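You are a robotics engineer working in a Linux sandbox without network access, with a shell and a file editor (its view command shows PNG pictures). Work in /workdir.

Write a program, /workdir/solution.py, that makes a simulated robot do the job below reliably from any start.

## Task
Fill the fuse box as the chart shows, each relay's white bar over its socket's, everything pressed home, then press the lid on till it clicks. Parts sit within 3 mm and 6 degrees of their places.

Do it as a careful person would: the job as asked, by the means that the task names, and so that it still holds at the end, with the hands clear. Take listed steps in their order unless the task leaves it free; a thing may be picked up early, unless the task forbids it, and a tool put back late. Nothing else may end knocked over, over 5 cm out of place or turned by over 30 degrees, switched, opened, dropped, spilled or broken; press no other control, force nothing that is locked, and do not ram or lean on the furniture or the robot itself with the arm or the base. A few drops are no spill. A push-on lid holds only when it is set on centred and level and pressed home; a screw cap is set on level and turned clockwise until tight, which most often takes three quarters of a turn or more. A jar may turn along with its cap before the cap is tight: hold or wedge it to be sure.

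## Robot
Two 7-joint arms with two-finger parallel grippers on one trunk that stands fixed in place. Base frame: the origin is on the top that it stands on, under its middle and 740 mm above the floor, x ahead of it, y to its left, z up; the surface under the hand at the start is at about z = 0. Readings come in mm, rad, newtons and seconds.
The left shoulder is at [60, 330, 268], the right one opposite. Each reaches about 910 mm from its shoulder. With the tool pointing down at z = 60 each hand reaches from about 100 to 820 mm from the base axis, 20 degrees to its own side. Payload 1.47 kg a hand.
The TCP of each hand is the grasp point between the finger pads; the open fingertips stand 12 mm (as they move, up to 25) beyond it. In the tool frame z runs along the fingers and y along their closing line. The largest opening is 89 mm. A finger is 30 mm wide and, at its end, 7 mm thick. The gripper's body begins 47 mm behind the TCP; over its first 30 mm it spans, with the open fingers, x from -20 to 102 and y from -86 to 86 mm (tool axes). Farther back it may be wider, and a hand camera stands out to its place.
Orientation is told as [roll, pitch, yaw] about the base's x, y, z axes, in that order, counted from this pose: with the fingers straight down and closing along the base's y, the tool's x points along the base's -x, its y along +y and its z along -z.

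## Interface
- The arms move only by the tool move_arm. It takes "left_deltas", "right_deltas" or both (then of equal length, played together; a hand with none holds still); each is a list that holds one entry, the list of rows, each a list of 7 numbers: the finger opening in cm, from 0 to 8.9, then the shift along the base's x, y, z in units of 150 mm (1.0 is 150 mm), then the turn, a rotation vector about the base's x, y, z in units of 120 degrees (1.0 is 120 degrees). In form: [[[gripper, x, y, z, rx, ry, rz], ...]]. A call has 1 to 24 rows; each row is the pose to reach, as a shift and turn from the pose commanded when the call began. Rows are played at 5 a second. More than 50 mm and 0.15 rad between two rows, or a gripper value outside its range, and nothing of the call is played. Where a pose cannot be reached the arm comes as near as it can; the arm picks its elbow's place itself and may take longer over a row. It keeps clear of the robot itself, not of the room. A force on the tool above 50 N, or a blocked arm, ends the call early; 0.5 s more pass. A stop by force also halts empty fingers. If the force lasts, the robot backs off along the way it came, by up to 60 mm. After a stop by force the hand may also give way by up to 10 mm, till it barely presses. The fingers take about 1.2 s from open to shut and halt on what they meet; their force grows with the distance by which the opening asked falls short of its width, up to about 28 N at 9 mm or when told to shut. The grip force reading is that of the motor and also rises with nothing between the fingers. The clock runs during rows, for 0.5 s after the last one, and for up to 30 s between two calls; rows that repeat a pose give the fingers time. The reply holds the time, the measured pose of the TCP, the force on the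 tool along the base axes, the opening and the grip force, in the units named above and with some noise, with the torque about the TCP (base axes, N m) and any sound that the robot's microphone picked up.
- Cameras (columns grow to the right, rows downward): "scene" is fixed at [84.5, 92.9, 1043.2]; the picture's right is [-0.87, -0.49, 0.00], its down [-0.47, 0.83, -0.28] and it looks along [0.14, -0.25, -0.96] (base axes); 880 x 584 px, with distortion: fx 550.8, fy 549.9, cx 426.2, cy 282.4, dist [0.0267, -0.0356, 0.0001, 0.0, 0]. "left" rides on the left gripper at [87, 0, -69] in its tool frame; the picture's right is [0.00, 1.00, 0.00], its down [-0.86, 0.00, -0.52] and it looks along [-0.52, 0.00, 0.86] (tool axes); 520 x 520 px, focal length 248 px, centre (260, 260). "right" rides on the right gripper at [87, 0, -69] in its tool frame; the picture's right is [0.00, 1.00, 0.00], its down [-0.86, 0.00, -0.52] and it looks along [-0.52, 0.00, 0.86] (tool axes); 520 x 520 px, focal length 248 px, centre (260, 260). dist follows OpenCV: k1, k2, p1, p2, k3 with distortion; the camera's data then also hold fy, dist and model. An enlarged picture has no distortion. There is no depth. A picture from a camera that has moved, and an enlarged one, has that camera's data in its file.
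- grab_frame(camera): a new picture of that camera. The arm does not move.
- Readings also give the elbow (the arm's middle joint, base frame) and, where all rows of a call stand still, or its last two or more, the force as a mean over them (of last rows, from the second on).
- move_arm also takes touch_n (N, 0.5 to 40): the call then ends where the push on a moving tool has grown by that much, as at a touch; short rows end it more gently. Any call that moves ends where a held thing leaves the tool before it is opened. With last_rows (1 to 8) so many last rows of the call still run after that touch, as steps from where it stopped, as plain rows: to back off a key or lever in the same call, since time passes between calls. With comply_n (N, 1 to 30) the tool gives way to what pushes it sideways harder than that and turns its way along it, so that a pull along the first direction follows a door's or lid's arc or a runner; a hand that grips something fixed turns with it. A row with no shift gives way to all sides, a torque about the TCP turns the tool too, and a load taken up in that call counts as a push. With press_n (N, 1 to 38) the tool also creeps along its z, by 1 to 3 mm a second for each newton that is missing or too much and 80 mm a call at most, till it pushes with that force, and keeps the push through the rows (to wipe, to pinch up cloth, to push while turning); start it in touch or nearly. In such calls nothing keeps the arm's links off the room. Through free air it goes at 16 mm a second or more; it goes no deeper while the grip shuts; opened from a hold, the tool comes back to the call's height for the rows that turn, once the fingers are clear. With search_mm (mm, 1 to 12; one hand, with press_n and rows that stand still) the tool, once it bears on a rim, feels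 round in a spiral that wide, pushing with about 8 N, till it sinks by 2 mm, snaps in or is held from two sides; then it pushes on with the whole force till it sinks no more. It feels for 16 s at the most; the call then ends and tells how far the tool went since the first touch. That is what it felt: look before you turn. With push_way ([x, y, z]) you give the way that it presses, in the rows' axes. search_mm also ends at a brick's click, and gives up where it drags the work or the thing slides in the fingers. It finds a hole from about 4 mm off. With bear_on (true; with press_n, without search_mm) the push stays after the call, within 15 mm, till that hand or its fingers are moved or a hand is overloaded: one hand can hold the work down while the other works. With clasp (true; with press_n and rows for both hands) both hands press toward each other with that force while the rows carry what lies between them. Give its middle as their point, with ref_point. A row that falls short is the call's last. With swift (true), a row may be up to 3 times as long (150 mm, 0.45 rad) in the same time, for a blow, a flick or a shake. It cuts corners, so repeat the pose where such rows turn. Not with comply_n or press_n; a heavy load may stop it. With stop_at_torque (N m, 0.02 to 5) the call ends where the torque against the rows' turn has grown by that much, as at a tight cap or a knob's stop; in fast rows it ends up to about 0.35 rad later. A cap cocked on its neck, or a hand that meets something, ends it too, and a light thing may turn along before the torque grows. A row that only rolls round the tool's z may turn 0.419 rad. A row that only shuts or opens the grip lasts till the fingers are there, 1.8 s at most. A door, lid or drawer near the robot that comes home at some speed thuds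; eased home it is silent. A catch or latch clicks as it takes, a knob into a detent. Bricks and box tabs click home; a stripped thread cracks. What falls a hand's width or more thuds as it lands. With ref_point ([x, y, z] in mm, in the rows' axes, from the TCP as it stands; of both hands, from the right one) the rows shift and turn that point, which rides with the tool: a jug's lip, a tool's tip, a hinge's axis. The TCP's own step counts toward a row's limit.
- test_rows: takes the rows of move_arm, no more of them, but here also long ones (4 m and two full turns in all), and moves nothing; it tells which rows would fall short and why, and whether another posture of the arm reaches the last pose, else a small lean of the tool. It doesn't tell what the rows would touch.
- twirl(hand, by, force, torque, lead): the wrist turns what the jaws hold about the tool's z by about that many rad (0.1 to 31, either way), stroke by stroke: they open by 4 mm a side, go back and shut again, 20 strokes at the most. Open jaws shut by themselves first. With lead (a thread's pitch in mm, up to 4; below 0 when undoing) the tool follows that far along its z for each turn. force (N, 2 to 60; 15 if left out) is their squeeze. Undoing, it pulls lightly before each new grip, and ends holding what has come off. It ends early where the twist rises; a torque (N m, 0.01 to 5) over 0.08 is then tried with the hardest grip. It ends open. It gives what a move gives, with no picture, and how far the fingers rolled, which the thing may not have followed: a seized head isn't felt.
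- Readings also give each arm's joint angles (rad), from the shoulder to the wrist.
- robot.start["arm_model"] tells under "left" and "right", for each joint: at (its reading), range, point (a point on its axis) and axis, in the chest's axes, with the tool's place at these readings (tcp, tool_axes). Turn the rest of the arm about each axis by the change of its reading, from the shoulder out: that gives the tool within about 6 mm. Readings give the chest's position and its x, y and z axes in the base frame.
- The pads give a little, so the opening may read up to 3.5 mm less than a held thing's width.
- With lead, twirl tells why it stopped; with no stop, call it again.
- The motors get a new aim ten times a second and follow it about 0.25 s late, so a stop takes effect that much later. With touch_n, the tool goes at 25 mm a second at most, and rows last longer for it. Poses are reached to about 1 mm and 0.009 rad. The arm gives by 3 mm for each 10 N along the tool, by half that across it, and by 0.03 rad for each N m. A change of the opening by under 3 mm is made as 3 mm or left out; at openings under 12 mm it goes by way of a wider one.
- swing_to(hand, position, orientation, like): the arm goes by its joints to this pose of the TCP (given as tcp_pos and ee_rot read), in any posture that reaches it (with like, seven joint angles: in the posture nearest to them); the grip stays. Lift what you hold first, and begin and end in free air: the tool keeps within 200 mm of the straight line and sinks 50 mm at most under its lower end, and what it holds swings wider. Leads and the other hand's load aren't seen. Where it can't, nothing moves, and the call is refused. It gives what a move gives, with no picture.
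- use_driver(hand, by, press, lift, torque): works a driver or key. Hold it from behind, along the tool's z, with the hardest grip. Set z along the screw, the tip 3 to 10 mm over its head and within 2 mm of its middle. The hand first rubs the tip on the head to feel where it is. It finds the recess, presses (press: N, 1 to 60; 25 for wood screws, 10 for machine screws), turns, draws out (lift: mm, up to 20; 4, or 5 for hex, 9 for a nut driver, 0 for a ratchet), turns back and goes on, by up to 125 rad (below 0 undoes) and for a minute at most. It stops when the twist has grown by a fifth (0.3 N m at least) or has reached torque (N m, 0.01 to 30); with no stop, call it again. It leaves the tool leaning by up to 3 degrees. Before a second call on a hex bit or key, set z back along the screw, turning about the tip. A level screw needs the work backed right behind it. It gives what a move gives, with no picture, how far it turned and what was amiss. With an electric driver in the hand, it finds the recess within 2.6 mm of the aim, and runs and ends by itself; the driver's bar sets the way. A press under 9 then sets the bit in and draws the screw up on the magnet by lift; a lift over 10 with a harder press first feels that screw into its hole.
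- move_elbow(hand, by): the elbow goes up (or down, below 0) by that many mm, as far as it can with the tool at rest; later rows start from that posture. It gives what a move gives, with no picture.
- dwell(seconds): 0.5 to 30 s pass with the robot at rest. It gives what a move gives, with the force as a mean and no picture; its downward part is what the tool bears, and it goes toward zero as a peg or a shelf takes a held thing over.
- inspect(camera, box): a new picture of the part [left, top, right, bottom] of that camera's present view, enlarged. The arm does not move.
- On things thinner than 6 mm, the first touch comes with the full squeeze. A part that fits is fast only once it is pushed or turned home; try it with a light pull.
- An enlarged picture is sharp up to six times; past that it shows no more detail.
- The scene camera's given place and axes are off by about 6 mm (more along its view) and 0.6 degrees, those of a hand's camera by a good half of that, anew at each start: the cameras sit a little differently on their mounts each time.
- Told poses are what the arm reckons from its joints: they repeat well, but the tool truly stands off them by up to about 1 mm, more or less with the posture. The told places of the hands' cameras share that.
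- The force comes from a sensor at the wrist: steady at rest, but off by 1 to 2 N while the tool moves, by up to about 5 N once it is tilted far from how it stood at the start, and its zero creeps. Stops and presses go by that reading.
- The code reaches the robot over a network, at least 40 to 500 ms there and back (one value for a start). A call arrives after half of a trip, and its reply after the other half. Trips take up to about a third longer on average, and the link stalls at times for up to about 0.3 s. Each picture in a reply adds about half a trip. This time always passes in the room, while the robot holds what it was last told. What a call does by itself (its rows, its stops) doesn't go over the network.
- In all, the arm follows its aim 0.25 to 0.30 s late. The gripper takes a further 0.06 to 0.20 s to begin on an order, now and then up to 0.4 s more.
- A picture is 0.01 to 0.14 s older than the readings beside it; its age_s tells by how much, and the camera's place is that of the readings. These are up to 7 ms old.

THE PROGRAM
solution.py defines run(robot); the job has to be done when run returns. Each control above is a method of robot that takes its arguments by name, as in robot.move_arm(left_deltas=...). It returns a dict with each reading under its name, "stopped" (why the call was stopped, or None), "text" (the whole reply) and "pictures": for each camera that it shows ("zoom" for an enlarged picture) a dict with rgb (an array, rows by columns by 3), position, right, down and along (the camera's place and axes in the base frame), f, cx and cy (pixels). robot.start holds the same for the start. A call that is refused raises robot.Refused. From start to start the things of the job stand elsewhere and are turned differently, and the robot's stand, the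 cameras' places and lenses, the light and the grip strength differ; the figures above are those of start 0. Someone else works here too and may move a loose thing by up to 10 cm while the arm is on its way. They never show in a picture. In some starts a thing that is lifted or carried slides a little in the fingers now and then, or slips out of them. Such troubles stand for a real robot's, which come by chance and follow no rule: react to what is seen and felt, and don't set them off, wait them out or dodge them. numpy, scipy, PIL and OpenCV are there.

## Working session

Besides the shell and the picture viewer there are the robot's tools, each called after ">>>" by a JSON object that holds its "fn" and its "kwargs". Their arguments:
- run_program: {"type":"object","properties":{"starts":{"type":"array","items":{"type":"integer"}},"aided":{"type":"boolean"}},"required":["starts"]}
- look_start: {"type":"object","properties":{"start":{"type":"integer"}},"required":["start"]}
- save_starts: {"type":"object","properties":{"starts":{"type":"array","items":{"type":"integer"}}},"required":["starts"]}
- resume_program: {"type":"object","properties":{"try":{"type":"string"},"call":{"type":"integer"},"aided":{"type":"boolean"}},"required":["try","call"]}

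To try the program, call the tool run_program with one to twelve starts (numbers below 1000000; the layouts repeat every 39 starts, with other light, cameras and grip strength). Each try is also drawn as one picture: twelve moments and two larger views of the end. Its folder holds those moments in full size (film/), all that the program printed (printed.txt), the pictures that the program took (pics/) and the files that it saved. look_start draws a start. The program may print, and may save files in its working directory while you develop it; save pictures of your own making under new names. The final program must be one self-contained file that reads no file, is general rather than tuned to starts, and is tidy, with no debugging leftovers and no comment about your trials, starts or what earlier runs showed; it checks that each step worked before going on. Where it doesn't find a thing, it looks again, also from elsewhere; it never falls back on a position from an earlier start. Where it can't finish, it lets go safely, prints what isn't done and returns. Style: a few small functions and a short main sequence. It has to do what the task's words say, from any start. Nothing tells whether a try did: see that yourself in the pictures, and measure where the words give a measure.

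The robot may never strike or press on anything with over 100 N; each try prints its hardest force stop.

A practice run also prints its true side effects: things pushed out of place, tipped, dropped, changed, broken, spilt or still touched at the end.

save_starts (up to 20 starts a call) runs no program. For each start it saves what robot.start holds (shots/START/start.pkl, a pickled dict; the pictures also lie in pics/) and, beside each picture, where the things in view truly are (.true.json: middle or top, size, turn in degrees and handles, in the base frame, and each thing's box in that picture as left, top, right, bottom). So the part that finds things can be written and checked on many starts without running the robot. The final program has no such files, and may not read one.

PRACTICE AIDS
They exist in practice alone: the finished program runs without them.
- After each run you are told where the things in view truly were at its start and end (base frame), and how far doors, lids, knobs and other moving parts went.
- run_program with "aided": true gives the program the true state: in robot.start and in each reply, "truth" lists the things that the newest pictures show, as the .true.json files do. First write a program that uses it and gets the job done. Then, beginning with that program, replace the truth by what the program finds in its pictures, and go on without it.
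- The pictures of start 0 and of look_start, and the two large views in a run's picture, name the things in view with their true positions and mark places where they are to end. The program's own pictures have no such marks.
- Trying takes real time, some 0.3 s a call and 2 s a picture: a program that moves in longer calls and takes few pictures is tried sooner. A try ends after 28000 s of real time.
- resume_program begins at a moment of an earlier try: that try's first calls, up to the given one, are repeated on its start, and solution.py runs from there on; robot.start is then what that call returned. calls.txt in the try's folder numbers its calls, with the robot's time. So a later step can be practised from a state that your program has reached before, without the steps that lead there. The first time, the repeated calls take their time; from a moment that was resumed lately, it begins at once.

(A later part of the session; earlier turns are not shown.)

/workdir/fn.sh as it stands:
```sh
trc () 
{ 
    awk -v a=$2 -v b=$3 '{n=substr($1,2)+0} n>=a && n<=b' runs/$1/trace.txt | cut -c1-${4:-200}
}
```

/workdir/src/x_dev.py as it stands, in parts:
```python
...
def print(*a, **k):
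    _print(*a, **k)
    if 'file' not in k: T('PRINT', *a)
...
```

>>> {"fn": "run_program", "kwargs": {"starts": [57,60,61,62,63,66,67,72,73,74,75,77], "aided": true}}

```text
start 57: the program ran to its end; ended at 893 s after 410 calls; force stops 1, the hardest at 50 N; side effects: none; picture: runs/031_start57/film.png
truly, at the start (base frame, mm): yellow blade fuse middle [496.0, 107.0, 4.0], turned -95.0 degrees; red blade fuse middle [116.0, -79.0, 4.0], turned -100.0 degrees; green blade fuse middle [453.0, 207.0, 4.0], turned 2.0 degrees; blue blade fuse middle [389.0, -191.0, 9.0], turned -158.0 degrees; orange blade fuse middle [124.0, 24.0, 4.0], turned -154.0 degrees; green blade fuse middle [118.0, -136.0, 4.0], turned -31.0 degrees; white blade fuse middle [148.0, -76.0, 4.0], turned -91.0 degrees; lamp relay middle [454.0, 36.0, 19.0], turned 65.0 degrees; flasher relay middle [379.0, 29.0, 19.0], turned 91.0 degrees; lamp relay middle [252.0, 323.0, 19.0], turned 163.0 degrees; horn relay middle [74.0, 102.0, 19.0], turned 14.0 degrees; fuse box lid middle [319.0, -397.0, 39.0], turned -179.0 degrees; fuse chart middle [592.0, -225.0, 133.0], turned -75.0 degrees; black wire spool middle [715.0, 190.0, 35.0], turned 90.0 degrees; yellow wire spool middle [735.0, 300.0, 35.0], turned 90.0 degrees; red wire spool middle [720.0, 410.0, 35.0], turned 90.0 degrees
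truly, at the end (base frame, mm): yellow blade fuse middle [245.0, -59.0, 50.0], turned 90.0 degrees; red blade fuse middle [245.0, -86.0, 50.0], turned -90.0 degrees; green blade fuse middle [245.0, -113.0, 50.0], turned 90.0 degrees; blue blade fuse middle [245.0, -140.0, 50.0], turned -90.0 degrees; orange blade fuse middle [245.0, -167.0, 50.0], turned 90.0 degrees; green blade fuse middle [245.0, -194.0, 50.0], turned -90.0 degrees; white blade fuse middle [245.0, -221.0, 50.0], turned 90.0 degrees; lamp relay middle [307.0, -65.0, 53.0], turned -90.0 degrees; flasher relay middle [307.0, -114.0, 54.0], turned -90.0 degrees; lamp relay middle [307.0, -165.0, 53.0], turned -90.0 degrees; horn relay middle [307.0, -215.0, 53.0], turned -90.0 degrees; fuse box lid middle [272.0, -140.0, 61.0], turned 90.0 degrees; notebook middle [660.0, 780.0, 7.0], turned -102.0 degrees; torch middle [700.0, -660.0, 22.0], turned -40.0 degrees
The box is filled and closed.
real 1649 cpu 274

start 60: the program ran to its end; ended at 982 s after 403 calls; force stops 0; side effects: none; picture: runs/031_start60/film.png
truly, at the start (base frame, mm): yellow blade fuse middle [153.0, -66.0, 4.0], turned -84.0 degrees; red blade fuse middle [170.0, 86.0, 4.0], turned -59.0 degrees; green blade fuse middle [406.0, 311.0, 4.0], turned -104.0 degrees; blue blade fuse middle [193.0, -315.0, 4.0], turned -51.0 degrees; orange blade fuse middle [153.0, 187.0, 4.0], turned -5.0 degrees; green blade fuse middle [372.0, 137.0, 4.0], turned -78.0 degrees; white blade fuse middle [142.0, 24.0, 4.0], turned -173.0 degrees; lamp relay middle [100.0, -94.0, 19.0], turned 124.0 degrees; flasher relay middle [261.0, 317.0, 19.0], turned -147.0 degrees; lamp relay middle [482.0, 154.0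, 19.0], turned -19.0 degrees; horn relay middle [435.0, -30.0, 19.0], turned 133.0 degrees; fuse box lid middle [232.0, -516.0, 39.0], turned -106.0 degrees; fuse chart middle [633.0, -203.0, 133.0], turned -73.0 degrees; black wire spool middle [715.0, 190.0, 35.0], turned 90.0 degrees
truly, at the end (base frame, mm): yellow blade fuse middle [245.0, -59.0, 50.0], turned 90.0 degrees; red blade fuse middle [245.0, -86.0, 50.0], turned 90.0 degrees; green blade fuse middle [245.0, -113.0, 50.0], turned 90.0 degrees; blue blade fuse middle [245.0, -140.0, 50.0], turned -90.0 degrees; orange blade fuse middle [245.0, -167.0, 50.0], turned 90.0 degrees; green blade fuse middle [245.0, -194.0, 50.0], turned -90.0 degrees; white blade fuse middle [245.0, -221.0, 50.0], turned 90.0 degrees; lamp relay middle [307.0, -165.0, 54.0], turned -90.0 degrees; flasher relay middle [307.0, -115.0, 53.0], turned -90.0 degrees; lamp relay middle [307.0, -65.0, 54.0], turned -90.0 degrees; horn relay middle [307.0, -214.0, 54.0], turned -90.0 degrees; fuse box lid middle [272.0, -140.0, 61.0], turned -90.0 degrees; notebook middle [660.0, 780.0, 7.0], turned -102.0 degrees; torch middle [700.0, -660.0, 22.0], turned -40.0 degrees
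The box is filled and closed.
real 1701 cpu 232

start 61: the program ran to its end; ended at 1069 s after 473 calls; force stops 0; side effects: none; picture: runs/031_start61/film.png
truly, at the start (base frame, mm): yellow blade fuse middle [120.0, 38.0, 4.0], turned -162.0 degrees; red blade fuse middle [395.0, -110.0, 4.0], turned -175.0 degrees; green blade fuse middle [229.0, 167.0, 4.0], turned 114.0 degrees; blue blade fuse middle [360.0, 80.0, 4.0], turned 2.0 degrees; orange blade fuse middle [142.0, -66.0, 4.0], turned 144.0 degrees; green blade fuse middle [169.0, 4.0, 4.0], turned 66.0 degrees; white blade fuse middle [376.0, 146.0, 4.0], turned 102.0 degrees; lamp relay middle [183.0, -281.0, 19.0], turned -126.0 degrees; flasher relay middle [429.0, 40.0, 19.0], turned -48.0 degrees; lamp relay middle [377.0, -198.0, 14.0], turned 77.0 degrees; horn relay middle [157.0, -207.0, 19.0], turned 2.0 degrees; fuse box lid middle [181.0, -489.0, 39.0], turned -17.0 degrees; fuse chart middle [560.0, -313.0, 133.0], turned -97.0 degrees; insulating tape middle [710.0, -600.0, 10.0], turned -90.0 degrees; black wire spool middle [715.0, 90.0, 35.0], turned 90.0 degrees
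truly, at the end (base frame, mm): yellow blade fuse middle [245.0, -159.0, 50.0], turned 90.0 degrees; red blade fuse middle [245.0, -186.0, 50.0], turned -90.0 degrees; green blade fuse middle [245.0, -213.0, 50.0], turned 90.0 degrees; blue blade fuse middle [245.0, -240.0, 50.0], turned 90.0 degrees; orange blade fuse middle [245.0, -267.0, 50.0], turned 90.0 degrees; green blade fuse middle [245.0, -294.0, 50.0], turned 90.0 degrees; white blade fuse middle [245.0, -321.0, 50.0], turned 90.0 degrees; lamp relay middle [307.0, -264.0, 54.0], turned -90.0 degrees; flasher relay middle [307.0, -215.0, 53.0], turned -90.0 degrees; lamp relay middle [307.0, -165.0, 53.0], turned -90.0 degrees; horn relay middle [307.0, -315.0, 53.0], turned -90.0 degrees; fuse box lid middle [272.0, -240.0, 61.0], turned -90.0 degrees; notebook middle [660.0, 680.0, 7.0], turned -102.0 degrees; torch middle [700.0, -760.0, 22.0], turned -40.0 degrees; insulating tape middle [710.0, -600.0, 10.0], turned -90.0 degrees
Setback: the fingers got no proper hold of the white fuse
The box is filled and closed.
real 1852 cpu 294

start 62: the program ran to its end; ended at 761 s after 384 calls; force stops 0; side effects: none; picture: runs/031_start62/film.png
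truly, at the start (base frame, mm): yellow blade fuse middle [113.0, -41.0, 4.0], turned 129.0 degrees; red blade fuse middle [356.0, -151.0, 4.0], turned 25.0 degrees; green blade fuse middle [433.0, 75.0, 4.0], turned 79.0 degrees; orange blade fuse middle [127.0, 166.0, 4.0], turned 78.0 degrees; green blade fuse middle [104.0, -123.0, 4.0], turned -75.0 degrees; white blade fuse middle [406.0, -86.0, 4.0], turned -34.0 degrees; lamp relay middle [439.0, -214.0, 19.0], turned -146.0 degrees; flasher relay middle [383.0, 8.0, 19.0], turned 8.0 degrees; lamp relay middle [316.0, 180.0, 19.0], turned 36.0 degrees; horn relay middle [347.0, -72.0, 19.0], turned 37.0 degrees; fuse box lid middle [410.0, -519.0, 39.0], turned -103.0 degrees; black wire spool middle [715.0, 90.0, 35.0], turned 90.0 degrees; yellow wire spool middle [735.0, 200.0, 35.0], turned 90.0 degrees; fuse chart middle [648.0, -243.0, 133.0], turned -80.0 degrees; red wire spool middle [720.0, 310.0, 35.0], turned 90.0 degrees
truly, at the end (base frame, mm): yellow blade fuse middle [245.0, -159.0, 50.0], turned -90.0 degrees; red blade fuse middle [245.0, -186.0, 50.0], turned -90.0 degrees; green blade fuse middle [245.0, -294.0, 50.0], turned 90.0 degrees; blue blade fuse middle [245.0, -240.0, 50.0], turned 90.0 degrees; orange blade fuse middle [245.0, -267.0, 50.0], turned 90.0 degrees; green blade fuse middle [245.0, -213.0, 50.0], turned -90.0 degrees; white blade fuse middle [245.0, -321.0, 50.0], turned -90.0 degrees; lamp relay middle [307.0, -165.0, 53.0], turned -91.0 degrees; flasher relay middle [307.0, -215.0, 53.0], turned -90.0 degrees; lamp relay middle [307.0, -264.0, 54.0], turned -90.0 degrees; horn relay middle [307.0, -314.0, 54.0], turned -90.0 degrees; fuse box lid middle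 [272.0, -240.0, 61.0], turned -90.0 degrees; notebook middle [660.0, 680.0, 7.0], turned -102.0 degrees; torch middle [700.0, -760.0, 22.0], turned -40.0 degrees; insulating tape middle [710.0, -600.0, 10.0], turned -90.0 degrees
truly, parts that move: brown mailer right lid wing turns from 90 (shut) to 0 (open) degrees: 0 at the start, 0 to 0 on the way, 0 at the end
The box is filled and closed.
real 1227 cpu 110

start 63: the program ran to its end; ended at 808 s after 411 calls; force stops 0; side effects: none; picture: runs/031_start63/film.png
truly, at the start (base frame, mm): yellow blade fuse middle [164.0, 69.0, 4.0], turned 39.0 degrees; red blade fuse middle [104.0, 215.0, 4.0], turned -155.0 degrees; green blade fuse middle [224.0, 367.0, 4.0], turned 111.0 degrees; blue blade fuse middle [445.0, -87.0, 4.0], turned -68.0 degrees; orange blade fuse middle [384.0, 218.0, 4.0], turned -170.0 degrees; green blade fuse middle [390.0, -1.0, 4.0], turned 11.0 degrees; white blade fuse middle [160.0, -23.0, 4.0], turned 125.0 degrees; lamp relay middle [291.0, 401.0, 19.0], turned -108.0 degrees; flasher relay middle [84.0, 62.0, 19.0], turned -71.0 degrees; lamp relay middle [343.0, 84.0, 19.0], turned 95.0 degrees; horn relay middle [424.0, 78.0, 19.0], turned -21.0 degrees; fuse box lid middle [253.0, -326.0, 39.0], turned -52.0 degrees; fuse chart middle [627.0, -23.0, 133.0], turned -94.0 degrees
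truly, at the end (base frame, mm): yellow blade fuse middle [245.0, 41.0, 50.0], turned -90.0 degrees; red blade fuse middle [245.0, 14.0, 50.0], turned 90.0 degrees; green blade fuse middle [245.0, -94.0, 50.0], turned 90.0 degrees; blue blade fuse middle [245.0, -40.0, 50.0], turned 90.0 degrees; orange blade fuse middle [245.0, -67.0, 50.0], turned 90.0 degrees; green blade fuse middle [245.0, -13.0, 50.0], turned -90.0 degrees; white blade fuse middle [245.0, -121.0, 50.0], turned 90.0 degrees; lamp relay middle [307.0, -64.0, 54.0], turned -90.0 degrees; flasher relay middle [307.0, -15.0, 53.0], turned -90.0 degrees; lamp relay middle [307.0, 35.0, 53.0], turned -90.0 degrees; horn relay middle [307.0, -115.0, 53.0], turned -90.0 degrees; fuse box lid middle [272.0, -40.0, 61.0], turned -90.0 degrees; notebook middle [660.0, 880.0, 7.0], turned -102.0 degrees; torch middle [700.0, -560.0, 22.0], turned -40.0 degrees
Setback: the black relay did not go onto its seat
Setback: the fingers got no proper hold of the yellow relay
The box is filled and closed.
real 1446 cpu 168

start 66: the program ran to its end; ended at 924 s after 404 calls; force stops 0; side effects: none; picture: runs/031_start66/film.png
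truly, at the start (base frame, mm): yellow blade fuse middle [386.0, -372.0, 4.0], turned -149.0 degrees; red blade fuse middle [380.0, -218.0, 4.0], turned -176.0 degrees; green blade fuse middle [389.0, 134.0, 4.0], turned -60.0 degrees; blue blade fuse middle [168.0, 150.0, 4.0], turned 144.0 degrees; orange blade fuse middle [118.0, -225.0, 4.0], turned 89.0 degrees; green blade fuse middle [118.0, 94.0, 4.0], turned -59.0 degrees; white blade fuse middle [251.0, 222.0, 4.0], turned 35.0 degrees; lamp relay middle [102.0, 162.0, 19.0], turned -96.0 degrees; flasher relay middle [372.0, -161.0, 19.0], turned -10.0 degrees; lamp relay middle [398.0, 54.0, 19.0], turned 87.0 degrees; horn relay middle [41.0, -91.0, 19.0], turned 132.0 degrees; fuse box lid middle [96.0, -555.0, 39.0], turned 117.0 degrees; fuse chart middle [586.0, -271.0, 133.0], turned -109.0 degrees; black wire spool middle [715.0, 90.0, 35.0], turned 90.0 degrees
truly, at the end (base frame, mm): yellow blade fuse middle [245.0, -159.0, 50.0], turned 90.0 degrees; red blade fuse middle [245.0, -186.0, 50.0], turned 90.0 degrees; green blade fuse middle [245.0, -213.0, 50.0], turned -90.0 degrees; blue blade fuse middle [245.0, -240.0, 50.0], turned 90.0 degrees; orange blade fuse middle [245.0, -267.0, 50.0], turned 90.0 degrees; green blade fuse middle [245.0, -294.0, 50.0], turned 90.0 degrees; white blade fuse middle [245.0, -321.0, 50.0], turned 90.0 degrees; lamp relay middle [306.0, -265.0, 54.0], turned -90.0 degrees; flasher relay middle [307.0, -215.0, 53.0], turned -91.0 degrees; lamp relay middle [307.0, -165.0, 53.0], turned -90.0 degrees; horn relay middle [307.0, -314.0, 54.0], turned -90.0 degrees; fuse box lid middle [272.0, -240.0, 61.0], turned 90.0 degrees; notebook middle [660.0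, 680.0, 7.0], turned -102.0 degrees; torch middle [700.0, -760.0, 22.0], turned -40.0 degrees; insulating tape middle [710.0, -600.0, 10.0], turned -90.0 degrees
truly, parts that move: brown mailer right lid wing turns from 90 (shut) to 0 (open) degrees: 0 at the start, 0 to 0 on the way, 0 at the end
The box is filled and closed.
real 1617 cpu 226

start 67: the program ran to its end; ended at 1093 s after 477 calls; force stops 0; side effects: none; picture: runs/031_start67/film.png
truly, at the start (base frame, mm): yellow blade fuse middle [381.0, 66.0, 4.0], turned 14.0 degrees; red blade fuse middle [423.0, 232.0, 4.0], turned 68.0 degrees; green blade fuse middle [177.0, 275.0, 4.0], turned 169.0 degrees; blue blade fuse middle [375.0, 390.0, 4.0], turned -26.0 degrees; orange blade fuse middle [188.0, 513.0, 4.0], turned 25.0 degrees; green blade fuse middle [30.0, 444.0, 4.0], turned -24.0 degrees; white blade fuse middle [111.0, 211.0, 4.0], turned -147.0 degrees; lamp relay middle [143.0, 133.0, 14.0], turned 91.0 degrees; flasher relay middle [102.0, 599.0, 19.0], turned -102.0 degrees; lamp relay middle [384.0, 148.0, 19.0], turned -16.0 degrees; horn relay middle [146.0, 513.0, 19.0], turned -88.0 degrees; fuse box lid middle [326.0, -52.0, 39.0], turned -169.0 degrees; fuse chart middle [576.0, 162.0, 133.0], turned -93.0 degrees
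truly, at the end (base frame, mm): yellow blade fuse middle [245.0, 241.0, 50.0], turned -90.0 degrees; red blade fuse middle [245.0, 214.0, 50.0], turned -90.0 degrees; green blade fuse middle [245.0, 106.0, 50.0], turned 90.0 degrees; blue blade fuse middle [245.0, 160.0, 50.0], turned -90.0 degrees; orange blade fuse middle [245.0, 133.0, 50.0], turned 90.0 degrees; green blade fuse middle [245.0, 187.0, 50.0], turned -90.0 degrees; white blade fuse middle [245.0, 79.0, 50.0], turned 90.0 degrees; lamp relay middle [307.0, 235.0, 53.0], turned -89.0 degrees; flasher relay middle [307.0, 185.0, 53.0], turned -90.0 degrees; lamp relay middle [307.0, 135.0, 53.0], turned -90.0 degrees; horn relay middle [307.0, 85.0, 53.0], turned -90.0 degrees; fuse box lid middle [272.0, 160.0, 61.0], turned -90.0 degrees; alternator cover middle [270.0, -985.0, 27.0], turned -90.0 degrees
The box is filled and closed.
real 1783 cpu 257

start 72: the program ran to its end; ended at 789 s after 403 calls; force stops 0; side effects: none; picture: runs/031_start72/film.png
truly, at the start (base frame, mm): yellow blade fuse middle [382.0, 129.0, 4.0], turned 118.0 degrees; red blade fuse middle [386.0, 226.0, 4.0], turned -153.0 degrees; green blade fuse middle [143.0, 427.0, 4.0], turned -157.0 degrees; blue blade fuse middle [28.0, 130.0, 4.0], turned 77.0 degrees; orange blade fuse middle [103.0, 418.0, 4.0], turned -21.0 degrees; green blade fuse middle [266.0, 475.0, 4.0], turned 56.0 degrees; white blade fuse middle [152.0, 242.0, 4.0], turned 179.0 degrees; lamp relay middle [136.0, 141.0, 19.0], turned -13.0 degrees; flasher relay middle [118.0, 477.0, 19.0], turned 45.0 degrees; lamp relay middle [121.0, 13.0, 19.0], turned 102.0 degrees; horn relay middle [347.0, 418.0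, 19.0], turned 127.0 degrees; fuse box lid middle [301.0, -210.0, 39.0], turned 145.0 degrees; fuse chart middle [540.0, 162.0, 133.0], turned -87.0 degrees; brush set carton middle [140.0, 1070.0, 10.0], turned 7.0 degrees
truly, at the end (base frame, mm): yellow blade fuse middle [245.0, 141.0, 50.0], turned 90.0 degrees; red blade fuse middle [245.0, 114.0, 50.0], turned -90.0 degrees; green blade fuse middle [245.0, 87.0, 50.0], turned 90.0 degrees; blue blade fuse middle [245.0, 60.0, 50.0], turned 90.0 degrees; orange blade fuse middle [245.0, 33.0, 50.0], turned -90.0 degrees; green blade fuse middle [245.0, 6.0, 50.0], turned 90.0 degrees; white blade fuse middle [245.0, -21.0, 50.0], turned 90.0 degrees; lamp relay middle [307.0, 35.0, 53.0], turned -90.0 degrees; flasher relay middle [307.0, 84.0, 54.0], turned -90.0 degrees; lamp relay middle [306.0, 135.0, 54.0], turned -90.0 degrees; horn relay middle [307.0, -15.0, 53.0], turned -89.0 degrees; fuse box lid middle [272.0, 60.0, 61.0], turned 90.0 degrees; red wire spool middle [720.0, 610.0, 35.0], turned 90.0 degrees
The box is filled and closed.
real 1365 cpu 198

start 73: the program ran to its end; ended at 813 s after 398 calls; force stops 0; side effects: none; picture: runs/031_start73/film.png
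truly, at the start (base frame, mm): yellow blade fuse middle [154.0, 205.0, 4.0], turned 27.0 degrees; red blade fuse middle [142.0, -22.0, 4.0], turned -101.0 degrees; green blade fuse middle [156.0, -146.0, 4.0], turned 108.0 degrees; blue blade fuse middle [124.0, -208.0, 4.0], turned -69.0 degrees; orange blade fuse middle [73.0, -104.0, 4.0], turned 161.0 degrees; green blade fuse middle [376.0, -226.0, 4.0], turned 81.0 degrees; white blade fuse middle [285.0, 160.0, 4.0], turned 81.0 degrees; lamp relay middle [113.0, 86.0, 19.0], turned -42.0 degrees; flasher relay middle [376.0, -33.0, 19.0], turned -109.0 degrees; lamp relay middle [375.0, -102.0, 19.0], turned 22.0 degrees; horn relay middle [167.0, 93.0, 19.0], turned -17.0 degrees; fuse box lid middle [262.0, -522.0, 39.0], turned 34.0 degrees; fuse chart middle [544.0, -128.0, 133.0], turned -91.0 degrees; insulating tape middle [710.0, -600.0, 10.0], turned -90.0 degrees
truly, at the end (base frame, mm): yellow blade fuse middle [245.0, -159.0, 50.0], turned 90.0 degrees; red blade fuse middle [245.0, -186.0, 50.0], turned 90.0 degrees; green blade fuse middle [245.0, -294.0, 50.0], turned 90.0 degrees; blue blade fuse middle [245.0, -240.0, 50.0], turned 90.0 degrees; orange blade fuse middle [245.0, -267.0, 50.0], turned 90.0 degrees; green blade fuse middle [245.0, -213.0, 50.0], turned 90.0 degrees; white blade fuse middle [245.0, -321.0, 50.0], turned 90.0 degrees; lamp relay middle [307.0, -265.0, 53.0], turned -90.0 degrees; flasher relay middle [307.0, -215.0, 53.0], turned -90.0 degrees; lamp relay middle [307.0, -164.0, 54.0], turned -90.0 degrees; horn relay middle [307.0, -315.0, 53.0], turned -90.0 degrees; fuse box lid middle [272.0, -240.0, 61.0], turned 90.0 degrees; notebook middle [660.0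, 680.0, 7.0], turned -102.0 degrees; torch middle [700.0, -760.0, 22.0], turned -40.0 degrees; insulating tape middle [710.0, -600.0, 10.0], turned -90.0 degrees
The box is filled and closed.
real 1430 cpu 149

start 74: the program ran to its end; ended at 881 s after 387 calls; force stops 0; side effects: none; picture: runs/031_start74/film.png
truly, at the start (base frame, mm): yellow blade fuse middle [453.0, 200.0, 4.0], turned 45.0 degrees; red blade fuse middle [366.0, 117.0, 4.0], turned -79.0 degrees; green blade fuse middle [133.0, 162.0, 4.0], turned 74.0 degrees; blue blade fuse middle [396.0, 14.0, 4.0], turned 100.0 degrees; orange blade fuse middle [163.0, -124.0, 4.0], turned -139.0 degrees; green blade fuse middle [154.0, -51.0, 4.0], turned -11.0 degrees; white blade fuse middle [75.0, -41.0, 4.0], turned -15.0 degrees; lamp relay middle [149.0, 113.0, 19.0], turned 147.0 degrees; flasher relay middle [330.0, -8.0, 19.0], turned -15.0 degrees; lamp relay middle [149.0, -235.0, 19.0], turned -153.0 degrees; horn relay middle [226.0, 263.0, 14.0], turned 96.0 degrees; fuse box lid middle [365.0, -464.0, 39.0], turned 79.0 degrees; fuse chart middle [549.0, -92.0, 133.0], turned -90.0 degrees
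truly, at the end (base frame, mm): yellow blade fuse middle [245.0, -59.0, 50.0], turned -90.0 degrees; red blade fuse middle [245.0, -86.0, 50.0], turned -90.0 degrees; green blade fuse middle [245.0, -113.0, 50.0], turned 90.0 degrees; blue blade fuse middle [245.0, -140.0, 50.0], turned -90.0 degrees; orange blade fuse middle [245.0, -167.0, 50.0], turned -90.0 degrees; green blade fuse middle [245.0, -194.0, 50.0], turned 90.0 degrees; white blade fuse middle [245.0, -221.0, 50.0], turned 90.0 degrees; lamp relay middle [307.0, -65.0, 53.0], turned -90.0 degrees; flasher relay middle [307.0, -115.0, 53.0], turned -90.0 degrees; lamp relay middle [307.0, -164.0, 54.0], turned -90.0 degrees; horn relay middle [307.0, -214.0, 54.0], turned -90.0 degrees; fuse box lid middle [272.0, -140.0, 61.0], turned 90.0 degrees; notebook middle [660.0, 780.0, 7.0], turned -102.0 degrees; torch middle [700.0, -660.0, 22.0], turned -40.0 degrees
The box is filled and closed.
real 1454 cpu 153

start 75: the program ran to its end; ended at 894 s after 431 calls; force stops 0; side effects: none; picture: runs/031_start75/film.png
truly, at the start (base frame, mm): yellow blade fuse middle [373.0, 105.0, 4.0], turned 60.0 degrees; red blade fuse middle [137.0, 219.0, 4.0], turned -37.0 degrees; green blade fuse middle [361.0, 53.0, 4.0], turned -151.0 degrees; blue blade fuse middle [143.0, -43.0, 4.0], turned -12.0 degrees; orange blade fuse middle [323.0, -2.0, 4.0], turned 75.0 degrees; green blade fuse middle [151.0, -199.0, 4.0], turned -44.0 degrees; white blade fuse middle [451.0, 174.0, 4.0], turned -63.0 degrees; lamp relay middle [197.0, 244.0, 19.0], turned -79.0 degrees; flasher relay middle [75.0, 165.0, 19.0], turned 103.0 degrees; lamp relay middle [65.0, 57.0, 19.0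], turned -79.0 degrees; horn relay middle [373.0, 280.0, 19.0], turned 102.0 degrees; fuse box lid middle [309.0, -415.0, 39.0], turned 139.0 degrees; fuse chart middle [612.0, -127.0, 133.0], turned -86.0 degrees; black wire spool middle [715.0, 190.0, 35.0], turned 90.0 degrees; yellow wire spool middle [735.0, 300.0, 35.0], turned 90.0 degrees; red wire spool middle [720.0, 410.0, 35.0], turned 90.0 degrees
truly, at the end (base frame, mm): yellow blade fuse middle [245.0, -59.0, 50.0], turned -90.0 degrees; red blade fuse middle [245.0, -86.0, 50.0], turned 90.0 degrees; green blade fuse middle [245.0, -113.0, 50.0], turned 90.0 degrees; blue blade fuse middle [245.0, -140.0, 50.0], turned -90.0 degrees; orange blade fuse middle [245.0, -167.0, 50.0], turned -90.0 degrees; green blade fuse middle [245.0, -194.0, 50.0], turned -90.0 degrees; white blade fuse middle [245.0, -221.0, 50.0], turned -90.0 degrees; lamp relay middle [307.0, -65.0, 53.0], turned -90.0 degrees; flasher relay middle [307.0, -115.0, 53.0], turned -91.0 degrees; lamp relay middle [308.0, -165.0, 53.0], turned -90.0 degrees; horn relay middle [307.0, -215.0, 54.0], turned -90.0 degrees; fuse box lid middle [272.0, -140.0, 61.0], turned 90.0 degrees; notebook middle [660.0, 780.0, 7.0], turned -102.0 degrees; torch middle [700.0, -660.0, 22.0], turned -40.0 degrees
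The box is filled and closed.
real 1495 cpu 174

start 77: the program ran to its end; ended at 831 s after 419 calls; force stops 0; side effects: none; picture: runs/031_start77/film.png
truly, at the start (base frame, mm): yellow blade fuse middle [91.0, -7.0, 4.0], turned -104.0 degrees; red blade fuse middle [117.0, 92.0, 4.0], turned 102.0 degrees; green blade fuse middle [424.0, -123.0, 4.0], turned 142.0 degrees; blue blade fuse middle [163.0, -192.0, 4.0], turned 101.0 degrees; orange blade fuse middle [366.0, -210.0, 4.0], turned 176.0 degrees; green blade fuse middle [429.0, -31.0, 4.0], turned 99.0 degrees; white blade fuse middle [256.0, 225.0, 4.0], turned -87.0 degrees; lamp relay middle [111.0, -124.0, 19.0], turned -117.0 degrees; flasher relay middle [147.0, 185.0, 19.0], turned 54.0 degrees; lamp relay middle [189.0, -38.0, 14.0], turned -140.0 degrees; horn relay middle [311.0, 306.0, 19.0], turned -28.0 degrees; fuse box lid middle [243.0, -492.0, 39.0], turned -141.0 degrees; fuse chart middle [633.0, -275.0, 133.0], turned -84.0 degrees; black wire spool middle [715.0, 140.0, 35.0], turned 90.0 degrees; yellow wire spool middle [735.0, 250.0, 35.0], turned 90.0 degrees; red wire spool middle [720.0, 360.0, 35.0], turned 90.0 degrees
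truly, at the end (base frame, mm): yellow blade fuse middle [245.0, -109.0, 50.0], turned 90.0 degrees; red blade fuse middle [245.0, -136.0, 50.0], turned 90.0 degrees; green blade fuse middle [245.0, -163.0, 50.0], turned -90.0 degrees; blue blade fuse middle [245.0, -190.0, 50.0], turned -90.0 degrees; orange blade fuse middle [245.0, -217.0, 50.0], turned -90.0 degrees; green blade fuse middle [245.0, -244.0, 50.0], turned 90.0 degrees; white blade fuse middle [245.0, -271.0, 50.0], turned 90.0 degrees; lamp relay middle [307.0, -114.0, 54.0], turned -90.0 degrees; flasher relay middle [307.0, -164.0, 54.0], turned -90.0 degrees; lamp relay middle [307.0, -214.0, 54.0], turned -90.0 degrees; horn relay middle [307.0, -265.0, 53.0], turned -90.0 degrees; fuse box lid middle [272.0, -190.0, 61.0], turned -90.0 degrees; notebook middle [660.0, 730.0, 7.0], turned -102.0 degrees; torch middle [700.0, -710.0, 22.0], turned -40.0 degrees
The box is filled and closed.
real 1403 cpu 151
```

```bash
cd /workdir
. ./fn.sh; grep -B9 -A7 "passed its limit" runs/031_start57/trace.txt | cut -c1-180; echo; grep -B12 -A10 "did not go onto" runs/031_start63/trace.txt | cut -c1-200
```

```text
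[256 591s]   box corr [ 0.   0.3 -0. ] [0.  0.1 0. ]
[258 594s]  move right {'press_n': 12, 'comply_n': 1.5} [ 245.4 -190.9   86.1] F [-1.2 -1.6 11.2] open 29.2  []
[259 596s]  move right {'press_n': 23, 'comply_n': 1.5} [ 245.6 -191.    81. ] F [-1.  -0.6 21.3] open 29.2  ['heard: snap']
[262 602s] plan the blue fuse drag right [ 392.7 -196.6   42.5] [-150.   -0.    0.] [ 40. -40.] open 0 w 0.0 cost 11.3 1.1s
[265 606s]   recognise the blue fuse [ 392.2 -195.9    9.3] [-149.6   68.   -80.7] merit 124 0.83 12.6s vs blue blade fuse [ 1.   0.7 -0.1] tilt 89
[265 606s] plan the blue fuse drag right [ 392.2 -195.9   44. ] [-150.   -0.    0.] [ 40. -40.] open 0 w 0.0 cost 11.0 0.5s
[268 621s]  move right {'touch_n': 6} [ 392.  -195.9   48.6] F [0.3 0.3 0.4] open 0.0  []
[269 623s]  move right {'touch_n': 3} [ 391.9 -196.6   41.5] F [0.5 0.2 0.3] open 0.0  []
[270 625s]  move right {'press_n': 5, 'comply_n': 1.5} [ 393.1 -196.    36.6] F [ 0.4 -1.3  5.9] open 0.0  []
[271 628s]  move right {'press_n': 5, 'touch_n': 15} [ 400.6 -205.1   33.5] F [0.2 0.4 0.7] open 0.0 the force on the tool passed its limit a []
[273 632s]   recognise the blue fuse [ 404.4 -183.5    4.2] [-66.3  87.   -0. ] merit 131 0.81 1.2s vs blue blade fuse [ 0.9  1.1 -0.1] tilt 87
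[274 635s] plan the blue fuse drag left [ 404.4 -183.5   33.8] [ 0. -0.  0.] [12. 46.] open 0 w 0.0 cost 11.9 1.2s
[278 645s]   recognise the blue fuse [ 403.9 -183.     4.2] [-66.8  87.    0. ] merit 134 0.83 1.6s vs blue blade fuse [ 0.5  1.6 -0.1] tilt 87
[278 645s] plan the blue fuse drag left [ 403.9 -183.    33.8] [ 0. -0.  0.] [12. 46.] open 0 w 0.0 cost 10.7 0.5s
[281 649s]  move left {'touch_n': 6} [ 403.3 -183.4   38.6] F [0.4 0.3 0.1] open 0.0  []
[282 652s]  move left {'touch_n': 3} [ 404.2 -182.8   33. ] F [0.3 0.  0.9] open 0.0 the force on the tool changed by as much []
[283 654s]  move left {'press_n': 5, 'comply_n': 1.5} [ 404.5 -183.1   32.9] F [0.5 0.4 4.5] open 0.0  []

[62 172s]  move right {'press_n': 12, 'comply_n': 1.5} [ 307.3 -115.5   83.8] F [-1.4 -1.6 11.5] open 27.9  []
[63 174s]  move right {'press_n': 23, 'comply_n': 1.5} [ 307.3 -114.8   79.2] F [-0.4 -1.3 20.9] open 27.9  ['heard: snap']
[66 180s] plan the black relay plug left [292.9 399.   44.9] [161.9  -0.    0. ]  open 41 w 28.0 cost 4.3 0.7s
[70 189s]   recognise the black relay [292.5 400.2  24.4] [-18.3   0.    0. ] merit 129 0.78 2.6s vs lamp relay [ 1.5 -0.8 -0.5] tilt 0
[70 189s] plan the black relay plug left [292.5 400.2  44.9] [161.7  -0.   -0. ]  open 41 w 28.0 cost 2.6 0.1s
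[73 193s]  move left {'touch_n': 6} [292.9 400.7  45.2] F [ 0.2  0.3 -0.1] open 41.2  []
[74 197s]  grip left 27.9 27.4 [ 0.   0.2 -0.1]
[75 197s]  move left {'touch_n': 10} [292.6 400.8  65.3] F [ 0.2  0.2 -0.3] open 27.9  []
[79 204s]   in hand left [-3.7  0.2 36.4] change [-3.4 -0.4  3.1 -0.2 -1.3  0.2] 0.71 vs lamp relay [-2.2 -0.  -2.6] tilt 0
[80 204s]   box corr [-0.3  0.1 -0.1] [ 0.2 -0.   0. ]
[82 208s]  move left {'press_n': 12, 'comply_n': 1.5} [311.2  33.5  91.1] F [-0.5  0.9 12.4] open 27.9  []
[83 210s]  move left {'press_n': 20, 'search_mm': 4.5} [315.8  41.6  91.1] F [-2.2  2.6  9.9] open 27.9  ['t since the first touch: [5.0, 8.3, 0.1]']
[83 217s] PRINT Setback: the black relay did not go onto its seat
[89 227s]  move left {'touch_n': 3} [441.8 101.5  47.9] F [ 0.   0.3 -0.4] open 27.9  []
[91 232s] plan the black relay plug left [439.5 100.1  44.5] [26.4  1.2 -0.1]  open 41 w 28.0 cost 0.9 0.5s
[94 238s]   recognise the black relay [440.7 100.6  24.4] [26.4 -0.   0. ] merit 131 0.81 2.5s vs lamp relay [-0.3 -0.4 -0.5] tilt 0
[94 238s] plan the black relay plug left [440.7 100.6  44.9] [26.4 -0.   0. ]  open 41 w 28.0 cost 0.3 0.1s
[97 242s]  move left {'touch_n': 6} [440.6 101.2  44.9] F [0.  0.2 0. ] open 42.0  []
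[98 246s]  grip left 27.9 27.3 [ 0.3  0.2 -0.2]
[99 246s]  move left {'touch_n': 10} [440.2 100.7  65. ] F [ 0.1  0.4 -0.8] open 27.9  []
[103 251s]   in hand left [ 0.7 -0.2 33. ] change [ 0.8 -0.1 -0.2  0.5  0.8  0.3] 0.77 vs lamp relay [-0.7 -0.2  0.6] tilt 0
[104 251s]   box corr [-0.3  0.  -0.2] [ 0.2 -0.1  0. ]
[106 254s]  move left {'press_n': 12, 'comply_n': 1.5} [306.1 -65.6  84.5] F [-1.   1.6 10.2] open 27.9  []
```

```bash
cd /workdir && cat > t25.py <<'EOF'
import re,glob,sys,numpy as np
np.set_printoptions(precision=1,suppress=True,linewidth=170)
num=lambda s:np.array([float(x) for x in s.split()])
E=[];C=[];clar=[]
lid=[]
for f in sorted(sum([glob.glob(f'runs/{r}_*/trace.txt') for r in sys.argv[1:]],[])):
    for l in open(f):
        m=re.search(r'in hand (\w+) \[(.*?)\] change \[(.*?)\] ([\d.]+) vs (.*?) \[(.*?)\]',l)
        if m:
            c,e=num(m[3]),num(m[6]); E.append(e);C.append(c);clar.append(float(m[4]))
            if np.linalg.norm(e)>2.8 or np.linalg.norm(c[:3])>4.5 or np.linalg.norm(c[3:])>6 or clar[-1]<.55: print(f[5:16],l.split(']')[0],m[5][:12],'chg',c,'err',e,m[4])
        m=re.search(r'lid fit \[(.*?)\] \[(.*?)\] change \[(.*?)\] ([\d.]+)',l)
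        if m and num(m[1])[2]>30: lid.append(np.r_[num(m[3]),float(m[4])])
E=np.array(E);print(len(E),'err mean',E.mean(0),'sd',E.std(0),'clarity min',min(clar))
lid=np.array(lid);print('lid',len(lid),np.abs(lid).max(0),lid[:,-1].min())
EOF
python3 t25.py 029 030 031; echo; grep -h "search_mm" runs/0{29,30,31}_*/trace.txt | wc -l;  grep -h "'press_n': 28\|'press_n': 36\|'press_n': 38" runs/0{29,30,31}_*/trace.txt | cut -d"{" -f2 | cut -c1-14 | sort | uniq -c; grep -h "heard" runs/0{29,30,31}_*/trace.txt | grep -o "heard: [a-z ,]*" | sort | uniq -c
```

```text
029_start0/ [109 260s flasher rela chg [-0.4 -0.1  4.7 -0.1  4.3 -0.1] err [ 0.9  0.9 -1. ] 0.72
029_start20 [82 181s horn relay chg [-1.2 -0.2  4.6  0.1  2.5 -0. ] err [ 2.5  0.  -2.5] 0.73
029_start20 [101 212s lamp relay chg [-2.5  0.1  2.7 -0.2  0.2 -0.2] err [ 2.7  0.7 -2.1] 0.74
029_start20 [241 482s white blade  chg [-1.9 -0.3 -1.5  0.   2.   0.2] err [-0.7  0.3  3.4] 0.72
029_start26 [210 504s white blade  chg [-2.2 -0.  -1.2 -0.2 -0.7  0.3] err [0.2 0.1 2.8] 0.76
029_start26 [220 524s white blade  chg [ 0.9 -0.1  0.3 -0.7 -0.8 -0.3] err [ 0.9 -2.1  1.7] 0.69
029_start26 [302 695s red blade fu chg [ 2.4 -0.2 -5.6 -0.2 -1.7  1.8] err [ 0.4  0.7 -1.6] 0.81
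029_start30 [122 300s horn relay chg [-3.5 -0.9  1.9  0.1  0.2  0.1] err [ 3.3 -0.  -1.8] 0.72
029_start31 [321 618s yellow blade chg [ 2.  -1.5  2.1  0.1 -0.7  0.5] err [-1.4  3.6  0.9] 0.72
029_start31 [371 734s red blade fu chg [ 4.4 -1.3  2.2  0.1 -0.3  0. ] err [-1.4  4.   0.3] 0.71
029_start37 [132 300s horn relay chg [-2.1  0.   2.  -0.3 -0.1 -0.4] err [ 1.3 -2.4 -2.1] 0.72
030_start40 [185 430s white blade  chg [-2.8 -0.7 -1.5  0.2 -0.7  0. ] err [-0.8 -1.2  3.5] 0.74
030_start40 [217 501s green blade  chg [ 2.2  1.2  4.1  0.2 -4.9 -0.8] err [-0.9 -4.3  1.6] 0.62
030_start40 [321 710s blue blade f chg [ 3.3 -0.   1.2 -0.2 -1.5 -0.4] err [-0.2 -2.9  1.9] 0.78
030_start46 [234 586s orange blade chg [ 3.2  0.3  1.5 -0.6  0.2  0. ] err [0.5 3.5 0.7] 0.66
030_start46 [343 812s red blade fu chg [ 3.7 -0.   2.  -0.6  0.1 -0.2] err [0.5 4.3 1.1] 0.67
030_start49 [263 624s yellow blade chg [-0.5 -1.  -2.3 -0.3 -0.7 -0.1] err [-0.6  0.6  2.9] 0.75
030_start51 [404 777s white blade  chg [-2.8 -0.8 -1.3 -0.1 -0.7 -0.2] err [ 0.7 -0.8  3.1] 0.76
030_start52 [197 411s orange blade chg [-2.3  0.3  0.2  0.2  2.5 -0.2] err [-0.   1.8  2.7] 0.78
030_start52 [227 470s blue blade f chg [-3.7  0.8 -0.7  0.3 -1.  -0.1] err [-0.5  1.8  3.7] 0.77
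030_start52 [266 542s white blade  chg [-2.4  0.3  4.4 -0.4 -0.4  0.5] err [-0.4  0.5  0.5] 0.77
030_start53 [174 325s white blade  chg [ 1.   1.2 -1.1 -0.7 -0.9 -0.3] err [ 0.1 -2.7  2.8] 0.69
030_start53 [303 570s green blade  chg [-4.4 -0.4 -1.6  0.3 -0.7  0.2] err [0.5 0.2 2.4] 0.77
030_start55 [153 364s blue blade f chg [-1.5 -2.4 -1.6  0.2 -0.7  0.1] err [ 2.2 -0.2  2.5] 0.77
030_start55 [192 441s white blade  chg [ 0.1 -0.1  0.8 -0.6 -0.5 -0.6] err [ 1.9 -2.5  0.9] 0.73
030_start56 [266 549s white blade  chg [-1.3 -0.1 -2.3  0.2 -0.5  0. ] err [0.6 0.9 3.2] 0.73
030_start69 [159 366s yellow blade chg [-4.1  0.6 -0.9 -0.1 -0.8 -0.3] err [-0.8  1.1  3.1] 0.77
031_start57 [301 694s blue blade f chg [-2.   1.3 -2.3  0.1 -0.4  0.2] err [1.1 1.  2.4] 0.81
031_start60 [129 400s flasher rela chg [-1.5  0.7  2.3  0.2  0.6 -0. ] err [ 2.1  0.5 -2.6] 0.72
031_start60 [357 893s blue blade f chg [-1.4 -0.8 -1.  -0.4 -0.7  0.2] err [-1.7  0.5  2.2] 0.78
031_start61 [127 398s horn relay chg [-1.6 -0.2  6.7  0.1 -1.8 -0. ] err [-0.2 -0.9 -1.4] 0.73
031_start61 [191 531s lamp relay chg [-1.7 -0.3  1.7  0.1  0.5  0.6] err [ 1.7  0.  -2.4] 0.74
031_start61 [221 587s red blade fu chg [-1.3  0.1  5.7  0.1 -0.2  0.1] err [ 0.8 -0.6 -0.1] 0.82
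031_start61 [324 790s white blade  chg [-3.1  1.4 -0.2 -0.2  2.8  0.1] err [ 0.8 -1.   3.4] 0.75
031_start61 [334 811s white blade  chg [-3.7 -0.7  3.7  0.  -2.6 -0.1] err [ 0.8 -0.6  1.2] 0.72
031_start61 [388 917s green blade  chg [ 3.3 -0.2  2.5  0.2 -4.3 -0.2] err [0.1 3.8 0.8] 0.70
031_start61 [399 936s green blade  chg [-2.1 -0.8  4.5  0.   1.1 -0.2] err [ 0.  -0.4 -0. ] 0.83
031_start62 [232 471s orange blade chg [ 2.7 -1.2  1.2  0.4 -0.6  0.3] err [-1.   3.7  0.9] 0.67
031_start63 [79 204s lamp relay chg [-3.4 -0.4  3.1 -0.2 -1.3  0.2] err [-2.2 -0.  -2.6] 0.71
031_start66 [95 304s lamp relay chg [-3.4  0.5  2.2 -0.3 -0.3 -0.1] err [ 2.3  0.5 -2.6] 0.74
031_start66 [133 384s horn relay chg [0.1 0.6 5.3 0.5 4.  0.4] err [ 0.4  0.  -1.6] 0.71
031_start66 [281 671s white blade  chg [-2.2 -1.1 -1.3  0.  -0.4 -0. ] err [0.9 0.9 3.1] 0.71
031_start66 [290 690s white blade  chg [-3.7  0.1  4.2 -0.  -1.2 -0.3] err [ 0.3 -0.3 -0.3] 0.70
031_start72 [102 222s flasher rela chg [ 0.2  0.3  3.1 -0.4  4.2  0.1] err [-0.5  2.4 -3.5] 0.69
031_start72 [232 433s white blade  chg [-1.5  2.1 -2.   0.7 -0.7  0.7] err [-2.1  0.4  2.7] 0.72
031_start73 [273 566s yellow blade chg [ 2.2  0.2  1.   0.1 -0.4  0.3] err [0.6 3.1 1.4] 0.66
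031_start73 [284 585s yellow blade chg [-1.3 -0.3  5.9  0.3 -1.3  0.1] err [ 0.3 -0.5 -0.2] 0.80
031_start74 [349 798s white blade  chg [-2.2  0.1 -2.7 -0.2 -0.7 -0.1] err [0.4 0.8 2.7] 0.67
509 err mean [0.  0.3 0.2] sd [0.8 1.  1.1] clarity min 0.59
lid 28 [3.8 1.2 7.  1.8 2.8 1.3 0.9] 0.76

26
     16 'press_n': 28,
    336 heard: snap
```

```bash
cd /workdir && sed -n 1,94p src/a_shapes.py; sed -n 175,229p src/a_shapes.py
```

```text
"""Fill the fuse box as its chart shows, then press the lid on.

Lengths are in mm, poses are 4 x 4 matrices in the base frame. Every thing is
a few blocks of known size; the same blocks serve to find it in the hand
cameras' pictures and to keep the arms clear of it.
"""
import contextlib
import functools
import itertools
from collections import Counter
from types import SimpleNamespace

import cv2
import numpy as np
from scipy.optimize import least_squares
from scipy.spatial.transform import Rotation

X, Y, Z = np.eye(3)


class Setback(Exception):
    """A step did not work out; the caller looks again and tries anew."""


class NoWay(Setback):
    """An arm finds no way to where it is to go; it has not been stopped."""


# ------------------------------------------------------------------ poses

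def pose(at=(0, 0, 0), axes=np.eye(3)):
    result = np.eye(4)
    result[:3, :3], result[:3, 3] = axes, at
    return result


def turn(axis, degrees):
    return pose(axes=Rotation.from_rotvec(np.radians(degrees) * np.asarray(axis)).as_matrix())


def place(frame, points):
    """Points given in a frame (or in a stack of frames), in its parent frame."""
    return np.asarray(points) @ np.swapaxes(frame[..., :3, :3], -1, -2) + (
        frame[:3, 3] if frame.ndim == 2 else frame[..., None, :3, 3])


def unit(vectors):
    return vectors / (np.linalg.norm(vectors, axis=-1, keepdims=True) + 1e-9)


def offset(old, new):
    """Shift and rotation vector that lead from one pose to another."""
    spin = Rotation.from_matrix(new[..., :3, :3] @ np.swapaxes(old[..., :3, :3], -1, -2))
    return np.concatenate([new[..., :3, 3] - old[..., :3, 3], spin.as_rotvec()], -1)


def moved(frame, step):
    """The pose after a shift and a rotation vector about its own origin."""
    step = np.asarray(step, float)
    result = np.broadcast_to(frame, np.broadcast_shapes(frame.shape, step.shape[:-1] + (4, 4))).copy()
    result[..., :3, :3] = Rotation.from_rotvec(step[..., 3:]).as_matrix() @ frame[..., :3, :3]
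    result[..., :3, 3] += step[..., :3]
    return result


def raised(frame, height):
    return pose(height * Z) @ frame


def backed(tool, distance):
    return tool @ pose(-distance * Z)


inv = np.linalg.inv
DOWN = turn(Y, 180)
CAMERA = pose((86.65, 0, -69.6)) @ turn(Y, -31.14) @ turn(Z, 90)


# ----------------------------------------------------------------- shapes

def block(x, y, half_x, half_y, bottom, top):
    return (x - half_x, y - half_y, bottom), (x + half_x, y + half_y, top)


def mark(x, y, half_x, half_y, z):
    return block(x, y, half_x, half_y, z, z)


def grid(x, y, z):
    return np.array(list(itertools.product(*map(np.atleast_1d, (x, y, z)))), float)


class Shape:
    """Blocks and flat marks on them, with points along all their edges; the first blocks may be rounded.
            [mark(x + 13.65, y, 1.4, 11.05, z) for x, y, z in RELAY_SOCKETS]
            + [mark(x + a, y + b, p + 1.4, q + 1.4, z) for x, y, z in RELAY_SOCKETS for a, b, p, q in PINS]
            + [mark(x + b, y, q + 1.35, p + 1.45, z) for x, y, z in FUSE_SOCKETS for _, b, p, q in BLADES])
BOX_FITTINGS = Shape([block(0, 0, 12, 120.5, 0, 4), block(0, 0, 4, 117.5, 0, 7), block(74, -58, 12, 8.5, 3, 20)])
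WIRES = Shape([block(97, -58, 11, 9.5, 0, 14)])
HOLDER = Shape([block(0, 0, 57.8, 104.7, 0, 20.2)])
LID_TOP, LID_SEAT = 58, 22
LID = Shape([block(0, 0, 62, 106, 0, LID_TOP), block(0, 0, 8, 33, LID_TOP, 78)], radii=[0, 3])

# The chart's own frame lies in its face: x up the slope, y to the left.
CHART_SLOPE = turn(Y, -62) @ pose(150 * X)
RELAY_TILES = grid(42, [138, 46, -46, -138], 0)
FUSE_TILES = grid(-49, 52.3 * np.arange(3, -4, -1), 0)
CHART = Shape([block(0, 0, 150, 210, -4, 0)],
              [mark(-16.5, 0, 107.5, 190, 0)] + [mark(x, y, 38, 37, 0) for x, y, _ in RELAY_TILES]
              + [mark(x + 28, y, 5.5, 30, 0) for x, y, _ in RELAY_TILES]
              + [mark(x, y, 36.5, 13.5, 0) for x, y, _ in FUSE_TILES], 10)


def column(x, y, radius, bottom, top):
    """Blocks that fill an upright cylinder."""
    return [block(x, y, radius * np.cos(a), radius * np.sin(a), bottom, top) for a in np.linspace(0.2, 1.37, 7)]


def robot_feet(shoulders, berth, margin):
    """The camera post and the arms' bases, these with a berth around them and all with a margin."""
    blocks = column(0, 0, 51, 0, 45) + [block(0, 0, 34, 34, 0, 95), block(-19, 0, 90, 27, 94, 113),
                                        block(-15, 0, 35, 18, 113, 250), block(-75, 0, 55, 18, 250, 600)]
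    for x, y, z in shoulders:
        blocks += column(x, y, 65, 0, 11) + column(x, y, 48, 0, z) + column(x, y, 48 + berth, 55, z - 40)
        blocks += [block(x - 65, y, 35, 22, 10, 55)]
    return Thing(Shape(np.array(blocks) + [[-margin], [margin]], spacing=500), np.eye(4))


def fingertip(opening):
    """How far the fingertips stand beyond the TCP."""
    return np.sqrt(54 ** 2 - (opening / 2 - 9) ** 2) - 28.7


@functools.cache
def gripper(opening):
    """Fingers, linkage, body and camera in the tool frame."""
    tip, blocks = fingertip(opening), []
    for side in (1, -1):
        for half_x, inner, outer, bottom, top in (
                (15, 0, 6.3, tip - 40, tip), (8, 6, 12.6, tip - 40, tip - 9.5), (17, 2, 18, -50, tip - 39)):
            blocks.append(block(0, side * (opening + inner + outer) / 2, half_x, (outer - inner) / 2, bottom, top))
    blocks += [block(0, 0, 9, 51 + 0.42 * opening, -70 - 0.3 * opening, tip - 56),
               block(3, 0, 29, 50, -100, -47), block(0, 0, 38, 48, -165, -100),
               block(-44, 0, 13, 18, -121, -80), block(55, 0, 25, 5, -126, -88), block(95, 0, 19, 15, -100, -64)]
    return Shape(blocks, spacing=5)


# Where the chart may stand, as long as it has not been seen.
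UNSEEN = Thing(Shape([block(700, 0, 200, 900, 0, 270)], spacing=900), np.eye(4))
```

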